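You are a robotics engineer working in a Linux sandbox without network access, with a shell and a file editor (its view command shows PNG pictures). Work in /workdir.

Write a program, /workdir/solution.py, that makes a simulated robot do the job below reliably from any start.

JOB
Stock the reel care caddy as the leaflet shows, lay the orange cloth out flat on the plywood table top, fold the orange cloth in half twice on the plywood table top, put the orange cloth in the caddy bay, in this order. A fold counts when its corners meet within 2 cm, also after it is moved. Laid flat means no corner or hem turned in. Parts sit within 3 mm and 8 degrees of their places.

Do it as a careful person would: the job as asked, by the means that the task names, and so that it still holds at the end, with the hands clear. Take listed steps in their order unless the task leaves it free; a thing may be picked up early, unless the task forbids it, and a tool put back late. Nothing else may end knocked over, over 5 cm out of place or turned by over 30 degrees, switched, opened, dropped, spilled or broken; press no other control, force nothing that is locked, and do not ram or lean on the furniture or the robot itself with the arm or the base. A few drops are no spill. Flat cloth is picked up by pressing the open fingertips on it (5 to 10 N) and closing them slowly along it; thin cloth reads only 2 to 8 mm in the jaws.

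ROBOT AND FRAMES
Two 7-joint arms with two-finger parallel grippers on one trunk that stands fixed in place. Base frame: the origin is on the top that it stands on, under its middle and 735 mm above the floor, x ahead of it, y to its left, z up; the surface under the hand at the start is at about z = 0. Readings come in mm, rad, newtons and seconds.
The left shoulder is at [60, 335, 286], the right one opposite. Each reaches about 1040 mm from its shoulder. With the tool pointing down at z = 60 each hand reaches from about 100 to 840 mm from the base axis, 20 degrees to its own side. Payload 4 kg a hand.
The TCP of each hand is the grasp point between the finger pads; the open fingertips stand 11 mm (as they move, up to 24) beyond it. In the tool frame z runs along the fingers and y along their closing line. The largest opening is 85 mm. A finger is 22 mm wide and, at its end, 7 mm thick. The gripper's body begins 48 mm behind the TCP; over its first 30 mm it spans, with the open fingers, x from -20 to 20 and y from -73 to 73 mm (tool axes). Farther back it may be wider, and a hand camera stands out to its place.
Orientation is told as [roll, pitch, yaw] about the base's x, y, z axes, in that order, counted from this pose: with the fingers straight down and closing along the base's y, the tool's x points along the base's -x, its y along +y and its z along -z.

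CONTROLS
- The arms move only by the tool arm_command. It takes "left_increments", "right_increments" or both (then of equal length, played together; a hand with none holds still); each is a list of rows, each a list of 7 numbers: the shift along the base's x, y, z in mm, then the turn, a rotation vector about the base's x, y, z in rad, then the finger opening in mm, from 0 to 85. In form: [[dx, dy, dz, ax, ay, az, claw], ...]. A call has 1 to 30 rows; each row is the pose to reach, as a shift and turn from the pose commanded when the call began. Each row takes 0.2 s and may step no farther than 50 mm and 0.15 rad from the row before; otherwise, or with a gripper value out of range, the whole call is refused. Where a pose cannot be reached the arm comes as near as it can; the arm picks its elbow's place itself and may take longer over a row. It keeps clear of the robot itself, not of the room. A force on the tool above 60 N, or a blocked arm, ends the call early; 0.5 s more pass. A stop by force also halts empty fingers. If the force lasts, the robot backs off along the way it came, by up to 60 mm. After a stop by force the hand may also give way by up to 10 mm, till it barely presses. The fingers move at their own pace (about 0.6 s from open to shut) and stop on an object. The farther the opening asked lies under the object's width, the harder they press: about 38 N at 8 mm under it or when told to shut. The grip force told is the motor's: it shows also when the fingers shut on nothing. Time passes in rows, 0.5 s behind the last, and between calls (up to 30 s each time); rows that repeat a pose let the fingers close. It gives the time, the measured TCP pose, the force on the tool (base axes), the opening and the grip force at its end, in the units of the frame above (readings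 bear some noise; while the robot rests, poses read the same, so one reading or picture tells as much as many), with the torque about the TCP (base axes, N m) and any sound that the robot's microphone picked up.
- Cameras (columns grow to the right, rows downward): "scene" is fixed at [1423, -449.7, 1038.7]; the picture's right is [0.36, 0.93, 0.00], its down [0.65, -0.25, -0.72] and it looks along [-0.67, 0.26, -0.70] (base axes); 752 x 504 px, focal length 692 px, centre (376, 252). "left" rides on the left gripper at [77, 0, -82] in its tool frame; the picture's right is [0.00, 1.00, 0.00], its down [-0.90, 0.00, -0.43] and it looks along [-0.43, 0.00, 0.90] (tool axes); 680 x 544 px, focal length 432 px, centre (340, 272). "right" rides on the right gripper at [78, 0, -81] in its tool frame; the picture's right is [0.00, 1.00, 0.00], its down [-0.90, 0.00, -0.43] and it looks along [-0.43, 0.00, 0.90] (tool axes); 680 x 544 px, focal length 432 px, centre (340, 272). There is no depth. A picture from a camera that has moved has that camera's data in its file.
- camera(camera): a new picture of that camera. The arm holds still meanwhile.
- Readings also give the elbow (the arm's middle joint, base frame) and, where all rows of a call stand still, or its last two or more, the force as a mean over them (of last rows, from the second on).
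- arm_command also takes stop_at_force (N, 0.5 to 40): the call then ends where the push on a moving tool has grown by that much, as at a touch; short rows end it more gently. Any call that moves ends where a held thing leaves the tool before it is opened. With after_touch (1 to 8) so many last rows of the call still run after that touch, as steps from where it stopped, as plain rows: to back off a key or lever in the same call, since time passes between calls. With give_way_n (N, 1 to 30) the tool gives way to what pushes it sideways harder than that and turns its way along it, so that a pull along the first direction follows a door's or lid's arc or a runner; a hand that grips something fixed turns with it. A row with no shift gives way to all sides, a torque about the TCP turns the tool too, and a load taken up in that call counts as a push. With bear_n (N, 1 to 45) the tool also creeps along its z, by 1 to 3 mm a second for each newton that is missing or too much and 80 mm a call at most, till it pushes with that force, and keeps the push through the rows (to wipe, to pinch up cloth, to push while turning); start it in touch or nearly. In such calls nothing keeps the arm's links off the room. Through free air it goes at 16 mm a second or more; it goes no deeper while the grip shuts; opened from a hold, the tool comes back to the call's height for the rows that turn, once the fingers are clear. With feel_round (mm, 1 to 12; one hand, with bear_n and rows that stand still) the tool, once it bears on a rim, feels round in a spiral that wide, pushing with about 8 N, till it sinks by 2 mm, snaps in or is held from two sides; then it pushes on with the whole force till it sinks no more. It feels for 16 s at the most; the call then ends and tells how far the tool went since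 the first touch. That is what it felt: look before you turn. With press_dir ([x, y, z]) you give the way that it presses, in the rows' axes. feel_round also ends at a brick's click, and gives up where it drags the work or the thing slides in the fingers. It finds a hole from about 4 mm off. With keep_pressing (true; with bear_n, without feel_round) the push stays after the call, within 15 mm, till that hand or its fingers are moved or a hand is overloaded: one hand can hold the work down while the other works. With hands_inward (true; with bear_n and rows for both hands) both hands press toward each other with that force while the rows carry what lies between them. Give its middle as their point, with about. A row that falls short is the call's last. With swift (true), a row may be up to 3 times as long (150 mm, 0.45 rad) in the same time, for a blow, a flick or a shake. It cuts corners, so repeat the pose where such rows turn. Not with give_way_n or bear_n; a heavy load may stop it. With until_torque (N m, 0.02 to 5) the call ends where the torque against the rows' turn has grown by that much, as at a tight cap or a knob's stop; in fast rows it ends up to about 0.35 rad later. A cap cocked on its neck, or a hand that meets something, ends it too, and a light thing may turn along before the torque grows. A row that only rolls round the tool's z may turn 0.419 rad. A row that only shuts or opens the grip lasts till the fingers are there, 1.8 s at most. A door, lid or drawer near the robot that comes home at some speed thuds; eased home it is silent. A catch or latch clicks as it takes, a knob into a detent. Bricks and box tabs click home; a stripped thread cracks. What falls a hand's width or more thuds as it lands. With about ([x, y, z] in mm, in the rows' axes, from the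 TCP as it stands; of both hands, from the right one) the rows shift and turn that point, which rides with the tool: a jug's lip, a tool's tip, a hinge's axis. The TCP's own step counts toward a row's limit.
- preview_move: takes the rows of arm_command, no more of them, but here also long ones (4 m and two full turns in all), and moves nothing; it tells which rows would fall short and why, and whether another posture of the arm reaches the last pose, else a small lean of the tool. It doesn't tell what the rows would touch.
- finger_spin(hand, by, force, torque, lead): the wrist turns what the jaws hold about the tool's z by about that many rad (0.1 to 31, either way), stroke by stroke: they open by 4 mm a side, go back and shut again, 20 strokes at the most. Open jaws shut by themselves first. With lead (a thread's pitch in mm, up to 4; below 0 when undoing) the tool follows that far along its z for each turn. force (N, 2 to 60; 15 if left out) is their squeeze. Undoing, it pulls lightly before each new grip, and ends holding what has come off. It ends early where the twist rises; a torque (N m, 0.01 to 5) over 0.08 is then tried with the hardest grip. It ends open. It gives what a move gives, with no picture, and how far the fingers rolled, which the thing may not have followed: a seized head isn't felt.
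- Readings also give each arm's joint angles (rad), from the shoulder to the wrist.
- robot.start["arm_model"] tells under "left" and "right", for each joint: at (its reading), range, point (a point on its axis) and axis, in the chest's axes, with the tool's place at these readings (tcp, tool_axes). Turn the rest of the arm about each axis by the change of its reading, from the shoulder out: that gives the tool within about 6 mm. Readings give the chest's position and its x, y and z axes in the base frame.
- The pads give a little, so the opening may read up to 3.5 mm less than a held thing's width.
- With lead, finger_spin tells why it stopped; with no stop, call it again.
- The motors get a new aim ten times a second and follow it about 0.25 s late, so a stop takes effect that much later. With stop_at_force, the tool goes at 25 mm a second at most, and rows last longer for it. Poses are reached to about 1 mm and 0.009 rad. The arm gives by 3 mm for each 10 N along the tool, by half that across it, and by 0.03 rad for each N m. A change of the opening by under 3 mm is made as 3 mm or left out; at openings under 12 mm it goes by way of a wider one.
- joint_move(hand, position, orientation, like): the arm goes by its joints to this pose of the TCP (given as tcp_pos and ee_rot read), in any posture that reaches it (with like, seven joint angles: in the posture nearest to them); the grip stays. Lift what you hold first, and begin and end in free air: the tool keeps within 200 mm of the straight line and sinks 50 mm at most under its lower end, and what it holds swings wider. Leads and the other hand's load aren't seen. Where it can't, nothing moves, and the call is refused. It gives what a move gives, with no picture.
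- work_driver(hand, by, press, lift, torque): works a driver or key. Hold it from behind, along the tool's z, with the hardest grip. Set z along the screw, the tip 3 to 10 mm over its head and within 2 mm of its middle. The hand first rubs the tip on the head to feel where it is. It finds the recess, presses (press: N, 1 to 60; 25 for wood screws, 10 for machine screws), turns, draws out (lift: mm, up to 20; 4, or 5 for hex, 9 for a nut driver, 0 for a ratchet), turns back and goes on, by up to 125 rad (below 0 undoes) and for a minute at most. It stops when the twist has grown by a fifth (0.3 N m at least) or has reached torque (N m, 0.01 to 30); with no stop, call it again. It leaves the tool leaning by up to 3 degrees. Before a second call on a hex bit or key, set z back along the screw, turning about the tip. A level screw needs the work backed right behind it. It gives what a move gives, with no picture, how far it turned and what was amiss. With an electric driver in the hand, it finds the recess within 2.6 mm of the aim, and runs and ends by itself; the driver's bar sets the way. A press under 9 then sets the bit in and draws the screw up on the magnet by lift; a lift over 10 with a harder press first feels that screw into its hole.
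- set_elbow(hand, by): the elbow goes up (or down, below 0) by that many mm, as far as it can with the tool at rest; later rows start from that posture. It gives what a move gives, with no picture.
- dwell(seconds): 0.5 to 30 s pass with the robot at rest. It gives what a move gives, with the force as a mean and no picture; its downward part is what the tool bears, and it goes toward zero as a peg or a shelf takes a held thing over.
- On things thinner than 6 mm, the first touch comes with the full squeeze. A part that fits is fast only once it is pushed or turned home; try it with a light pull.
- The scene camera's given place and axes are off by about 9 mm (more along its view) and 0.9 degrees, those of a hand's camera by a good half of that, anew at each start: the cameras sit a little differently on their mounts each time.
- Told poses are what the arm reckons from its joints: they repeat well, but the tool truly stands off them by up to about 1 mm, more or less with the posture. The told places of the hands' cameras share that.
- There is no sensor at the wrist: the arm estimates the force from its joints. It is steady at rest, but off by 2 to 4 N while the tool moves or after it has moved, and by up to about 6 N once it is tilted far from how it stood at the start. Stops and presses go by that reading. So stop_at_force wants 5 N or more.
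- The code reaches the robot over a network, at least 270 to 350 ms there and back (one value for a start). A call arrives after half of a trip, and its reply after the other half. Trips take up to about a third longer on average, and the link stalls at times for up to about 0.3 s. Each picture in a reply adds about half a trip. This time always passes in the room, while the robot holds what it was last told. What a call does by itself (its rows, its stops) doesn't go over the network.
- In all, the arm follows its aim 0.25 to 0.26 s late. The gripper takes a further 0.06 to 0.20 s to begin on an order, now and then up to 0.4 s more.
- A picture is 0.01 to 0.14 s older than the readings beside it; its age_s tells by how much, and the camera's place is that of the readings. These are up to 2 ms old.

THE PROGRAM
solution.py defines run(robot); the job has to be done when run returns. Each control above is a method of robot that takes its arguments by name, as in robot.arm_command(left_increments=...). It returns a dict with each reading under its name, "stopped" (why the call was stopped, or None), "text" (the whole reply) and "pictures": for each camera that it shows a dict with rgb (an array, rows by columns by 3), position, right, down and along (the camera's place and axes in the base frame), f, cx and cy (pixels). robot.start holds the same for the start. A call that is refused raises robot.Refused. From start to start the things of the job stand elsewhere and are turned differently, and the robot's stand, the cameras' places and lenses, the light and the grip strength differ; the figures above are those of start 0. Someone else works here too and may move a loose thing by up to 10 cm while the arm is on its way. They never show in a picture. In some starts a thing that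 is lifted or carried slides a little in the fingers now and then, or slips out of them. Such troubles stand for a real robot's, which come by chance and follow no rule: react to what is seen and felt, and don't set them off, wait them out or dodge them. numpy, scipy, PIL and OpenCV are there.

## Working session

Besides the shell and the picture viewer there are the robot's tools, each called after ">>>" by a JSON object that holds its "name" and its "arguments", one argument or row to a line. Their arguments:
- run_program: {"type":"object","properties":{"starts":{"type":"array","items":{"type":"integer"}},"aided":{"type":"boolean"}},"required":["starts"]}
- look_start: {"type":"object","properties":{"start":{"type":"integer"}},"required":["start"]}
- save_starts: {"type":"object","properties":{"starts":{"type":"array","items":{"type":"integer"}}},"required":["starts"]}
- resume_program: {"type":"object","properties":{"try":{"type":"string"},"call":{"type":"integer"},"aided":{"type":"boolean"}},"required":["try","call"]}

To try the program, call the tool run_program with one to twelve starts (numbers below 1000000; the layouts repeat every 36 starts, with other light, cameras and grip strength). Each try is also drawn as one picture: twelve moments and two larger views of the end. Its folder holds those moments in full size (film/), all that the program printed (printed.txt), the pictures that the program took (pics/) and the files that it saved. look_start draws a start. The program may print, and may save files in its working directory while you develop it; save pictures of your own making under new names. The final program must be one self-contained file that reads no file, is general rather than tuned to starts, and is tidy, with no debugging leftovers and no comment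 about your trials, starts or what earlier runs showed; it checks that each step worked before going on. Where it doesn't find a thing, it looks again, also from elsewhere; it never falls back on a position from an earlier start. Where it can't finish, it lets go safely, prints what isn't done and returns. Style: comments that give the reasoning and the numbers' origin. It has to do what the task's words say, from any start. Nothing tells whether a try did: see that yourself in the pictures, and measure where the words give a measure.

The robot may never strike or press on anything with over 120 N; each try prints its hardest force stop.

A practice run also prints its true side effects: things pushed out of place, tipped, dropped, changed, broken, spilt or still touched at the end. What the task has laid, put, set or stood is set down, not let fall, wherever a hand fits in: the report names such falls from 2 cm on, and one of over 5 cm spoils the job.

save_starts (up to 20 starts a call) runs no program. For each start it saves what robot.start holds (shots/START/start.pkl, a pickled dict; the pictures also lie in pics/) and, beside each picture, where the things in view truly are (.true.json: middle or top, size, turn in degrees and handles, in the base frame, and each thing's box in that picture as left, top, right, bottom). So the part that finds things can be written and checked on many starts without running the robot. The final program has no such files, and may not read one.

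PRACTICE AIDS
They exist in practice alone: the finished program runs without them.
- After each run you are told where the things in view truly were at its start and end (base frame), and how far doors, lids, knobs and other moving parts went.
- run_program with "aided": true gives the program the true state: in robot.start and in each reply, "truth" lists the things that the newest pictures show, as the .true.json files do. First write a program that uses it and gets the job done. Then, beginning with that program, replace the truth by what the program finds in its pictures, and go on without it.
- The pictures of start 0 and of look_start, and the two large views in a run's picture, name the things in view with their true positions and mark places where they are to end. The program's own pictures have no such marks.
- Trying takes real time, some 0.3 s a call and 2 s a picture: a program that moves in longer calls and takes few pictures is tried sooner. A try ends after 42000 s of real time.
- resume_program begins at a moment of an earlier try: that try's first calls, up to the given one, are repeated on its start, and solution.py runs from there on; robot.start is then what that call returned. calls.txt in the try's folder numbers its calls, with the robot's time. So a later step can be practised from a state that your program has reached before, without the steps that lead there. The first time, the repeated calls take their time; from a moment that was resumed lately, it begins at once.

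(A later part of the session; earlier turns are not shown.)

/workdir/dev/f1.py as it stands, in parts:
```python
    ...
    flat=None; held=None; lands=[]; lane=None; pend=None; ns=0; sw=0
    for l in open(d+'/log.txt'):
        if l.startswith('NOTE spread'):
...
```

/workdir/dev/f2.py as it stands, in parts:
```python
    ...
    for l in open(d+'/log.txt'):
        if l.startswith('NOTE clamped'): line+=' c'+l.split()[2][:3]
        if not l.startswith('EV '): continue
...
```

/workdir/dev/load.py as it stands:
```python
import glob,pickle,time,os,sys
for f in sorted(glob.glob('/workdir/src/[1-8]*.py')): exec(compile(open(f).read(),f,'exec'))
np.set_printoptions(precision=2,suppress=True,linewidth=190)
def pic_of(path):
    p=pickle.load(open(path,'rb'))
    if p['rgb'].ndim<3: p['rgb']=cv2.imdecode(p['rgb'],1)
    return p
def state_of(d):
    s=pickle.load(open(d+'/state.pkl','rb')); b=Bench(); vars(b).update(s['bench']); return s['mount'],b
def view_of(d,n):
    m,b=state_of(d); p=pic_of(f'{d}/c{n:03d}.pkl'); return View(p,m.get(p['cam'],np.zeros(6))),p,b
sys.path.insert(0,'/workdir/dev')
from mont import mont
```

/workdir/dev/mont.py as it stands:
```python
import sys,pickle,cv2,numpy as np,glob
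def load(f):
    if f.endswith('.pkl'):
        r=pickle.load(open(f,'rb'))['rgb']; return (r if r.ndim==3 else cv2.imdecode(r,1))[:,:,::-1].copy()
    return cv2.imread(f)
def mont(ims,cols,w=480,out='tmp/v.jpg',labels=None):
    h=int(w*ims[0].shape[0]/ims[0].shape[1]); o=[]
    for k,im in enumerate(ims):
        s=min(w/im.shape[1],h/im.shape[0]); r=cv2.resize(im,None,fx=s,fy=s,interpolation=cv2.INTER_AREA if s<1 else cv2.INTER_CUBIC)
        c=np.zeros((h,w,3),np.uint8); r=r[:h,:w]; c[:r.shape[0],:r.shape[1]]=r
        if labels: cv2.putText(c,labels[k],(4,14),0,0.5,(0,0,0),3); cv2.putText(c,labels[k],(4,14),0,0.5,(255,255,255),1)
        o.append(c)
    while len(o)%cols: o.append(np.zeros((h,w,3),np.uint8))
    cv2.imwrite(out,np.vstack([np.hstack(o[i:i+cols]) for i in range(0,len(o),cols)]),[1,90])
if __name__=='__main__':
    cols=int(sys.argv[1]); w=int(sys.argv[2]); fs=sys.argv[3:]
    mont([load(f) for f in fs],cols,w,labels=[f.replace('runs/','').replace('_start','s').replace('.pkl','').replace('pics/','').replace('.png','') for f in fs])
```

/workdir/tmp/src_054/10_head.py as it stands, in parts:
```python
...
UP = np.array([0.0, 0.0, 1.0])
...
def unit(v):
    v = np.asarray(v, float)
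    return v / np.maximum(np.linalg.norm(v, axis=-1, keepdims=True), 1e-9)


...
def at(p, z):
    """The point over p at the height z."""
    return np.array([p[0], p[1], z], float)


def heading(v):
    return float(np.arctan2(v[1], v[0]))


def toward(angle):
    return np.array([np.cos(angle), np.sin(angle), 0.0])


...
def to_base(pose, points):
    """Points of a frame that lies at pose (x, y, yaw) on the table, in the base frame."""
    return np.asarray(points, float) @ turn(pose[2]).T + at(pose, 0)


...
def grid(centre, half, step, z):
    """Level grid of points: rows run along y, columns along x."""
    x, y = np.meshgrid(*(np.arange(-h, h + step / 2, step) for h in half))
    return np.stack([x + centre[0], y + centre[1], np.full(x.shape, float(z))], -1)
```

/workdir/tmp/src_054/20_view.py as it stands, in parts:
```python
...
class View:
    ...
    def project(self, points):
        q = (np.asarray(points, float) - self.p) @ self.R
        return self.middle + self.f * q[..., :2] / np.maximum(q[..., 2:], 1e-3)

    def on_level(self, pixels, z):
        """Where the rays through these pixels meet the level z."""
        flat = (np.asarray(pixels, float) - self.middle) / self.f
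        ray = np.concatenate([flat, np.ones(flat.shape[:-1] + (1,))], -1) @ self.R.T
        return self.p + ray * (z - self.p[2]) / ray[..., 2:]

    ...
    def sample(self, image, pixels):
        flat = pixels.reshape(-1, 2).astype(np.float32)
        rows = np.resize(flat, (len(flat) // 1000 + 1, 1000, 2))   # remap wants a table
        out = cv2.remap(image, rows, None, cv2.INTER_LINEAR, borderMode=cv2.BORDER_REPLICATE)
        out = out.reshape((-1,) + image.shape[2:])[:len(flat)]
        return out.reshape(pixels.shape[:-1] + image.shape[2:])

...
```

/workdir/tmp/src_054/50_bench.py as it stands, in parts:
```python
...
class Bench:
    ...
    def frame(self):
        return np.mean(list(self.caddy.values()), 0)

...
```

```bash
cd /workdir; cat > tmp/st.py <<'E'
exec(open('/workdir/dev/load.py').read())
import matplotlib; matplotlib.use('Agg')
E
python3 -c "import matplotlib" 2>&1 | tail -1
cat > tmp/st.py <<'E'
exec(open('/workdir/dev/load.py').read())
def heights(views, tip, inward, sig=3, grow=1):
    first, second = views
    pixels = first.project(to_base([*tip[:2], heading(inward)], grid((25, 0), (50, 45), 1, tip[2])))
    tones = cv2.GaussianBlur(first.sample(first.tones(np.zeros(3)), pixels), (0, 0), 0.8)
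    inner = np.s_[30:60, 70:]
    cloth = (np.abs(tones - np.median(tones[inner], axis=(0, 1)))[..., :2] < 0.16).all(2)
    w = cv2.dilate(cloth.astype(np.uint8), np.ones((2*grow+1,)*2, np.uint8)) if grow >= 0 else cv2.erode(cloth.astype(np.uint8), np.ones((-2*grow+1,)*2, np.uint8))
    def total(a, b): return cv2.GaussianBlur((a * b).sum(2) * w, (0, 0), sig) + 1e-9
    levels = tip[2] + np.arange(-10, 36.0)
    a = first.sample(first.slopes[0], pixels)
    m = np.array([total(a, b) / np.sqrt(total(a, a) * total(b, b)) for b in
                  (second.sample(second.slopes[0], second.project(first.on_level(pixels, z))) for z in levels)])
    return levels[m.argmax(0)], m.max(0), cloth, first.sample(first.rgb, pixels), inner
d='runs/054_start18'; rows=[]
for (i,j),k in (((10,12),1),((39,41),1),((53,55),1),((6,8),1),((6,8),0),((6,8),2),((6,8),3)):
    a,p,b=view_of(d,i); c,_,_=view_of(d,j)
    own=np.array([t for t in p['truth'] if t['name']=='orange cloth'][0]['own_corners'],float)
    inward=unit(at(own.mean(0)-own[k],0)); tip=at(own[k],2)-inward*(8 if k==1 else 0)
    row=[]
    for sig,grow in ((3,1),(3,-1),(4,-1)):
        t=time.time(); h,m,cloth,rgb,inner=heights((a,c),tip,inward,sig,grow); base=np.median(h[inner])
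        good=cloth&(m>0.6); hs=np.sort(h[good])[::-1]-base
        print((i,j),k,own[k,2],sig,grow,'base',base,'ncc',np.percentile(m[cloth],[10,50]).round(2),'top',hs[[0,5,10,20,40,80]],'%.2fs'%(time.time()-t))
        im=cv2.applyColorMap(np.clip((h-base+5)*8,0,255).astype(np.uint8),cv2.COLORMAP_JET); im[~good]//=4
        row+=[im]
    rows.append(np.vstack([rgb[...,::-1]]+row))
cv2.imwrite('tmp/v.jpg',cv2.resize(np.hstack(rows),None,fx=2,fy=2,interpolation=cv2.INTER_NEAREST))
E
python3 tmp/st.py
```

```text
ModuleNotFoundError: No module named 'matplotlib'
(10, 12) 1 21.0 3 1 base 5.0 ncc [0.39 0.6 ] top [7. 4. 3. 3. 3. 3.] 0.06s
(10, 12) 1 21.0 3 -1 base 5.0 ncc [0.39 0.6 ] top [7. 7. 7. 3. 3. 3.] 0.05s
(10, 12) 1 21.0 4 -1 base 5.0 ncc [0.4  0.59] top [3. 3. 3. 3. 3. 3.] 0.05s
(39, 41) 1 21.0 3 1 base 6.0 ncc [0.44 0.63] top [13. 13. 12.  6.  5.  2.] 0.05s
(39, 41) 1 21.0 3 -1 base 6.0 ncc [0.44 0.63] top [20.  6.  6.  5.  3.  2.] 0.05s
(39, 41) 1 21.0 4 -1 base 6.0 ncc [0.43 0.62] top [16.  2.  2.  2.  2.  2.] 0.05s
(53, 55) 1 21.0 3 1 base 5.0 ncc [0.43 0.63] top [14. 14. 13. 10.  5.  3.] 0.05s
(53, 55) 1 21.0 3 -1 base 5.0 ncc [0.43 0.63] top [16. 14.  4.  4.  3.  2.] 0.05s
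(53, 55) 1 21.0 4 -1 base 5.0 ncc [0.44 0.61] top [3. 3. 3. 3. 2. 1.] 0.05s
(6, 8) 1 21.0 3 1 base 5.0 ncc [0.43 0.78] top [32. 31. 31. 31. 30. 28.] 0.05s
(6, 8) 1 21.0 3 -1 base 5.0 ncc [0.43 0.77] top [32. 32. 31. 31. 30. 29.] 0.05s
(6, 8) 1 21.0 4 -1 base 5.0 ncc [0.45 0.76] top [31. 31. 31. 30. 30. 23.] 0.05s
(6, 8) 0 1.0 3 1 base 3.0 ncc [0.5  0.81] top [8. 8. 7. 7. 6. 5.] 0.05s
(6, 8) 0 1.0 3 -1 base 3.0 ncc [0.5 0.8] top [30.  8.  7.  7.  6.  4.] 0.05s
(6, 8) 0 1.0 4 -1 base 3.0 ncc [0.52 0.79] top [7. 6. 6. 5. 5. 4.] 0.05s
(6, 8) 2 1.0 3 1 base 3.0 ncc [0.58 0.79] top [34. 34. 34. 27. 10.  7.] 0.05s
(6, 8) 2 1.0 3 -1 base 3.0 ncc [0.57 0.79] top [34. 34. 34. 27. 10.  8.] 0.05s
(6, 8) 2 1.0 4 -1 base 3.0 ncc [0.61 0.78] top [9. 9. 8. 8. 7. 6.] 0.05s
(6, 8) 3 1.0 3 1 base 4.0 ncc [0.54 0.81] top [23. 17. 13.  6.  5.  4.] 0.05s
(6, 8) 3 1.0 3 -1 base 4.0 ncc [0.54 0.8 ] top [23. 17. 13.  5.  5.  4.] 0.05s
(6, 8) 3 1.0 4 -1 base 4.0 ncc [0.56 0.8 ] top [5. 5. 5. 4. 4. 3.] 0.05s
```

View /workdir/tmp/v.jpg

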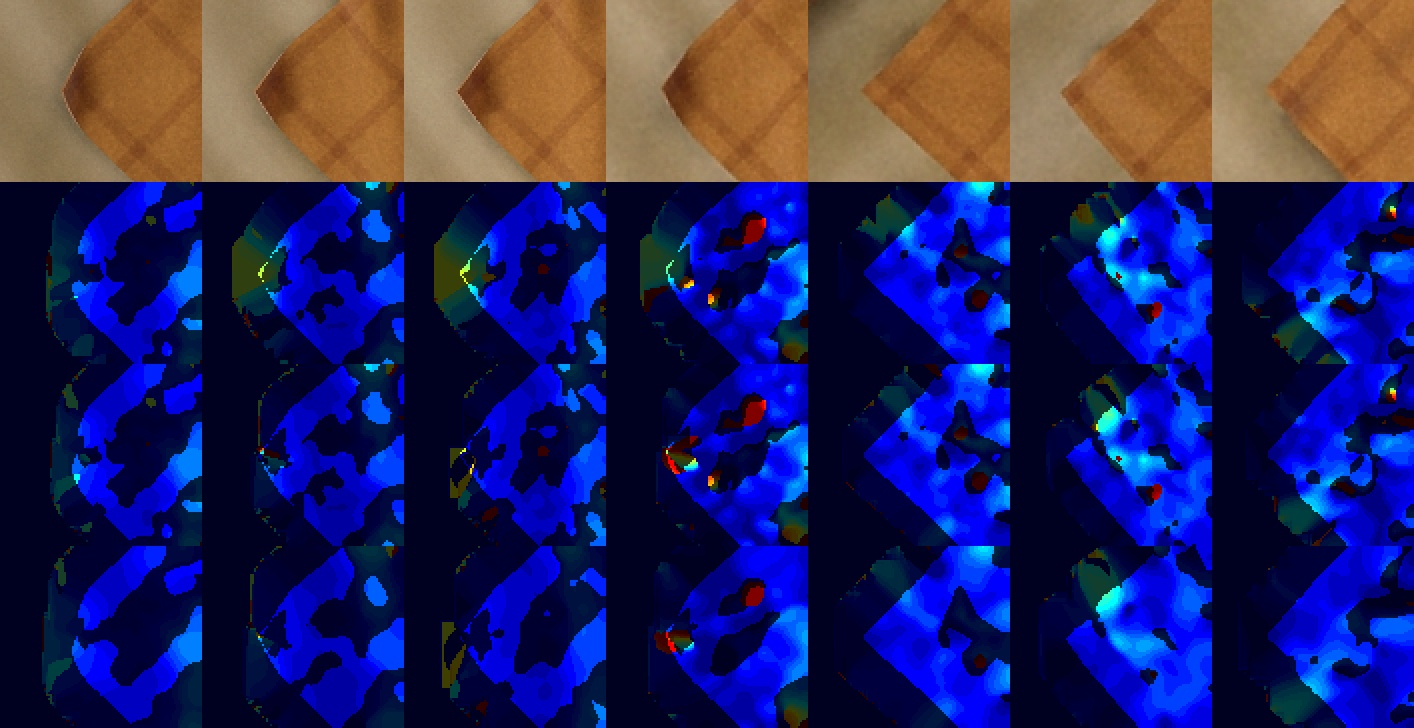

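```bash
cd /workdir; cat > tmp/st.py <<'E'
exec(open('/workdir/dev/load.py').read())
def heights(views, tip, inward, sig=3, eps=0.0):
    first, second = views
    pixels = first.project(to_base([*tip[:2], heading(inward)], grid((25, 0), (50, 45), 1, tip[2])))
    def total(a, b): return cv2.GaussianBlur((a * b).sum(2), (0, 0), sig)
    levels = tip[2] + np.arange(-8, 32.0, 0.5)
    a = first.sample(first.slopes[0], pixels)
    m = np.array([2*total(a, b) / (total(a, a) + total(b, b)+eps) for b in
                  (second.sample(second.slopes[0], second.project(first.on_level(pixels, z))) for z in levels)])
    return levels[m.argmax(0)], m.max(0), first.sample(first.rgb, pixels), total(a,a), levels[m[:,:,65:].mean((1,2)).argmax()]
d='runs/054_start18'; rows=[]
for (i,j),k in (((10,12),1),((39,41),1),((53,55),1),((6,8),1),((6,8),0),((6,8),2),((6,8),3)):
    a,p,b=view_of(d,i); c,_,_=view_of(d,j)
    own=np.array([t for t in p['truth'] if t['name']=='orange cloth'][0]['own_corners'],float)
    inward=unit(at(own.mean(0)-own[k],0)); tip=at(own[k],2)-inward*(8 if k==1 else 0)
    row=[]
    for sig,eps in ((2,2e-4),(2.5,1e-4),(3,2e-4)):
        t=time.time(); h,m,rgb,e,base=heights((a,c),tip,inward,sig,eps)
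        good=(m>0.7); good[:,55:]=0; good[:20]=0; good[-20:]=0; hs=np.append(np.sort(h[good])[::-1]-base,[0]*99)
        print((i,j),k,own[k,2],sig,'base',base,'e',(np.percentile(e,[10,50,90,99])*1e4).round(1),'top',hs[[0,5,10,20,40,80]],'%.2fs'%(time.time()-t))
        im=cv2.applyColorMap(np.clip((h-base+5)*8,0,255).astype(np.uint8),cv2.COLORMAP_JET); im[m<0.7]//=4
        row+=[im]
    rows.append(np.vstack([rgb[...,::-1]]+row))
cv2.imwrite('tmp/v.jpg',cv2.resize(np.hstack(rows),None,fx=2,fy=2,interpolation=cv2.INTER_NEAREST))
E
python3 tmp/st.py
```

```text
(10, 12) 1 21.0 2 base 4.0 e [  0.9   4.7  16.3 115.1] top [14.5 14.  14.   5.   3.5  2. ] 0.08s
(10, 12) 1 21.0 2.5 base 4.0 e [  0.9   5.   17.4 106. ] top [14.   4.   3.5  3.5  2.5  1.5] 0.08s
(10, 12) 1 21.0 3 base 4.0 e [ 0.9  5.2 18.2 97. ] top [3.5 3.  3.  2.5 2.  1.5] 0.08s
(39, 41) 1 21.0 2 base 5.0 e [  0.7   3.9  16.6 199.3] top [14.  14.  14.  14.  13.5 10.5] 0.08s
(39, 41) 1 21.0 2.5 base 5.0 e [  0.7   4.2  17.6 187.8] top [14.  14.  14.  14.  13.5 12.5] 0.08s
(39, 41) 1 21.0 3 base 5.0 e [  0.7   4.4  19.9 168.9] top [14.  14.  14.  14.  13.5  9.5] 0.08s
(53, 55) 1 21.0 2 base 4.5 e [  0.6   4.1  17.8 219.9] top [14.5 14.5 14.5 14.5 13.5 10.5] 0.08s
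(53, 55) 1 21.0 2.5 base 4.5 e [  0.7   4.4  18.8 208.2] top [14.5 14.5 14.5 14.5 14.5 12. ] 0.08s
(53, 55) 1 21.0 3 base 4.5 e [  0.7   4.6  22.  189.6] top [14.5 14.5 14.5 14.5 13.5 11.5] 0.08s
(6, 8) 1 21.0 2 base 4.0 e [  0.7   4.7  45.  536.5] top [27.5 27.  20.  17.5 13.5 12. ] 0.08s
(6, 8) 1 21.0 2.5 base 4.0 e [  0.8   5.2  49.1 497.8] top [27.  15.5 14.  12.  11.5 11. ] 0.08s
(6, 8) 1 21.0 3 base 4.0 e [  0.8   5.8  55.2 466. ] top [17.5 15.5 12.  12.  11.5 11. ] 0.08s
(6, 8) 0 1.0 2 base 2.5 e [  1.1   6.   36.8 276.2] top [31.  31.  30.  29.  25.5  7.5] 0.08s
(6, 8) 0 1.0 2.5 base 2.5 e [  1.1   6.6  38.1 236.1] top [31.  31.  30.5 29.5 26.5  8. ] 0.08s
(6, 8) 0 1.0 3 base 2.5 e [  1.2   7.   39.9 208.9] top [31.  31.  30.5 29.  26.5  5.5] 0.08s
(6, 8) 2 1.0 2 base 2.5 e [  0.8   4.9  44.6 284.9] top [31.  31.  21.5 16.5 14.5 11. ] 0.08s
(6, 8) 2 1.0 2.5 base 2.5 e [  0.9   5.5  46.8 250.9] top [31.  16.5 16.5 15.5 13.5 10.5] 0.08s
(6, 8) 2 1.0 3 base 2.5 e [  0.9   6.2  48.5 221.7] top [16.  15.5 14.5 14.  13.   9.5] 0.08s
(6, 8) 3 1.0 2 base 2.5 e [  0.8   5.1  26.9 198.3] top [12.  10.5  9.5  8.5  6.5  3.5] 0.08s
(6, 8) 3 1.0 2.5 base 2.5 e [  0.9   5.7  27.7 180.2] top [11.   9.5  9.   7.5  6.5  3.5] 0.08s
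(6, 8) 3 1.0 3 base 2.0 e [  0.9   6.3  29.9 167.2] top [10.   9.   8.   7.5  6.   3. ] 0.08s
```

View /workdir/tmp/v.jpg

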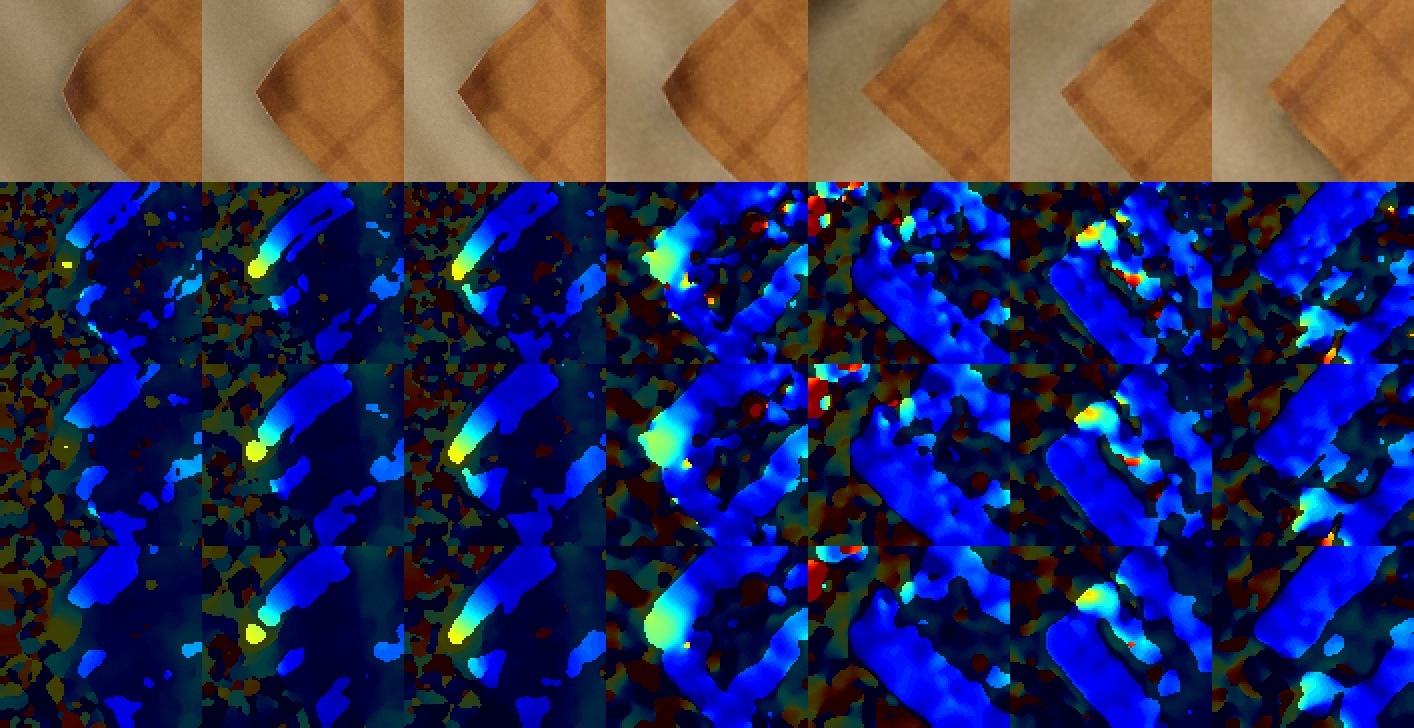

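```bash
cd /workdir; cat > dev/g7.py <<'E'
exec(open('/workdir/dev/load.py').read())
import json
for g in sys.argv[1:]:
  for d in sorted(glob.glob('runs/'+g)):
    st=None; prev=None; edge=None
    for l in open(d+'/log.txt'):
        if l.startswith('NOTE clamped') and st==2: pre=prev; w=l.split()[2]; st=3
        if not l.startswith('EV '): continue
        e=json.loads(l[3:])
        if e['kind']=='look': before,prev=prev,e
        if e['kind']=='folded' and e.get('own'):
            o=np.array(e['own'])
            if e['L']>200: st=1; continue
            if st==1:
                moved=np.linalg.norm(o-np.array(before['own']),axis=1); top=np.argsort(moved)[2:]; bot=np.argsort(moved)[:2]; st=2; G2=np.linalg.norm(o[:,None]-o,axis=2).max()
            elif st==3:
                st=None; p=np.array(pre['own']); q=np.array([at(x,0) for x in pre['quad']]); k=np.linalg.norm(q-p.mean(0),axis=1).argmin()
                b=state_of(d)[1]; inw=toward(b.frame()[2]+np.pi/2); e1,e2=unit(q[k-1]-q[k]),unit(q[(k+1)%4]-q[k]); dd,ss=(e1,e2) if e1@inw>e2@inw else (e2,e1)
                order=[*top[np.argsort(-p[top,2])],*bot[np.argsort(-p[bot,2])]]
                P=(p[order]-q[k])@np.column_stack([ss,dd,UP])
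                print('%-7s w%s G2 %3d Gbay %3d  s %-18s d %-18s z %s'%(d[5:].replace('start',''),w,G2,np.linalg.norm(o[:,None]-o,axis=2).max(),*P.T.round().astype(int)))
E
python3 dev/g7.py '05[0-3]_start*' '04[5-9]_start*'
```

```text
051_10  w4.4 G2   4 Gbay   9  s [2 4 0 2]          d [3 1 1 3]          z [ 4  2  1 -1]
051_13  w3.9 G2  11 Gbay  12  s [8 2 5 3]          d [-1  2  4  3]      z [ 5 -3 -4 -7]
051_15  w4.0 G2  18 Gbay  23  s [10  0  5  3]      d [2 0 0 0]          z [15  5  0 -1]
051_17  w4.4 G2  20 Gbay  28  s [11  8  0 -2]      d [-2  2  8  4]      z [16  2  3  1]
051_2   w4.0 G2  16 Gbay  19  s [3 5 2 2]          d [ 2 -1  5  0]      z [16  0  0 -4]
051_24  w3.9 G2  23 Gbay  31  s [ 2 25 11  2]      d [ 3  4  2 -1]      z [14 12 13  1]
051_3   w4.0 G2  11 Gbay  16  s [8 4 5 0]          d [4 2 1 1]          z [10  9  7  0]
051_31  w4.1 G2  17 Gbay  17  s [19  7 24 20]      d [-50 -49 -50 -45]  z [ 6  4  3 -3]
051_9   w4.4 G2  22 Gbay  21  s [ 9 14  0  3]      d [ 0 13 -1  1]      z [20  5 11  8]
052_15  w4.0 G2  12 Gbay  21  s [13  4  9  6]      d [ 1  0 -2  1]      z [ 8 -2 -3 -9]
052_19  w4.0 G2  65 Gbay  80  s [11  7 12  1]      d [ 0  2 65  3]      z [ 0 -9  1 -9]
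052_28  w4.0 G2  16 Gbay  18  s [14  1  9  3]      d [2 6 6 5]          z [14 12  9  1]
052_9   w3.5 G2  23 Gbay 185  s [19  3  6  0]      d [ 8  2 -3  3]      z [15  7  7 -1]
053_1   w4.0 G2  29 Gbay  94  s [ 9  3  6 10]      d [ 2 -2 26 -2]      z [22  3  1 -3]
053_12  w4.1 G2  38 Gbay  54  s [25  4  0  3]      d [34  1  4  9]      z [5 4 5 1]
053_14  w4.0 G2  14 Gbay  12  s [14  0  6  0]      d [-1  0  2  4]      z [6 3 2 1]
053_16  w3.7 G2  18 Gbay  14  s [ 4  4 -2  1]      d [ 0 -2  6 16]      z [5 3 3 1]
053_18  w3.9 G2  29 Gbay  30  s [15  3  1 -2]      d [ 4  3  7 11]      z [22  4  2  1]
053_20  w3.7 G2  13 Gbay  15  s [ 3  4 -2  1]      d [12  0  5  6]      z [8 2 3 1]
053_21  w3.8 G2  11 Gbay  11  s [8 4 2 8]          d [0 3 3 8]          z [9 9 2 1]
053_33  w4.0 G2  17 Gbay  21  s [16 10 15  7]      d [-51 -54 -54 -51]  z [19  5  3  2]
053_7   w4.0 G2  38 Gbay  48  s [ 5  3 42  3]      d [ 2  5 36 14]      z [14 -7  4  1]
053_8   w4.4 G2  13 Gbay  24  s [10  1 12  1]      d [ 7 -2  1  5]      z [10  2  6  1]
```

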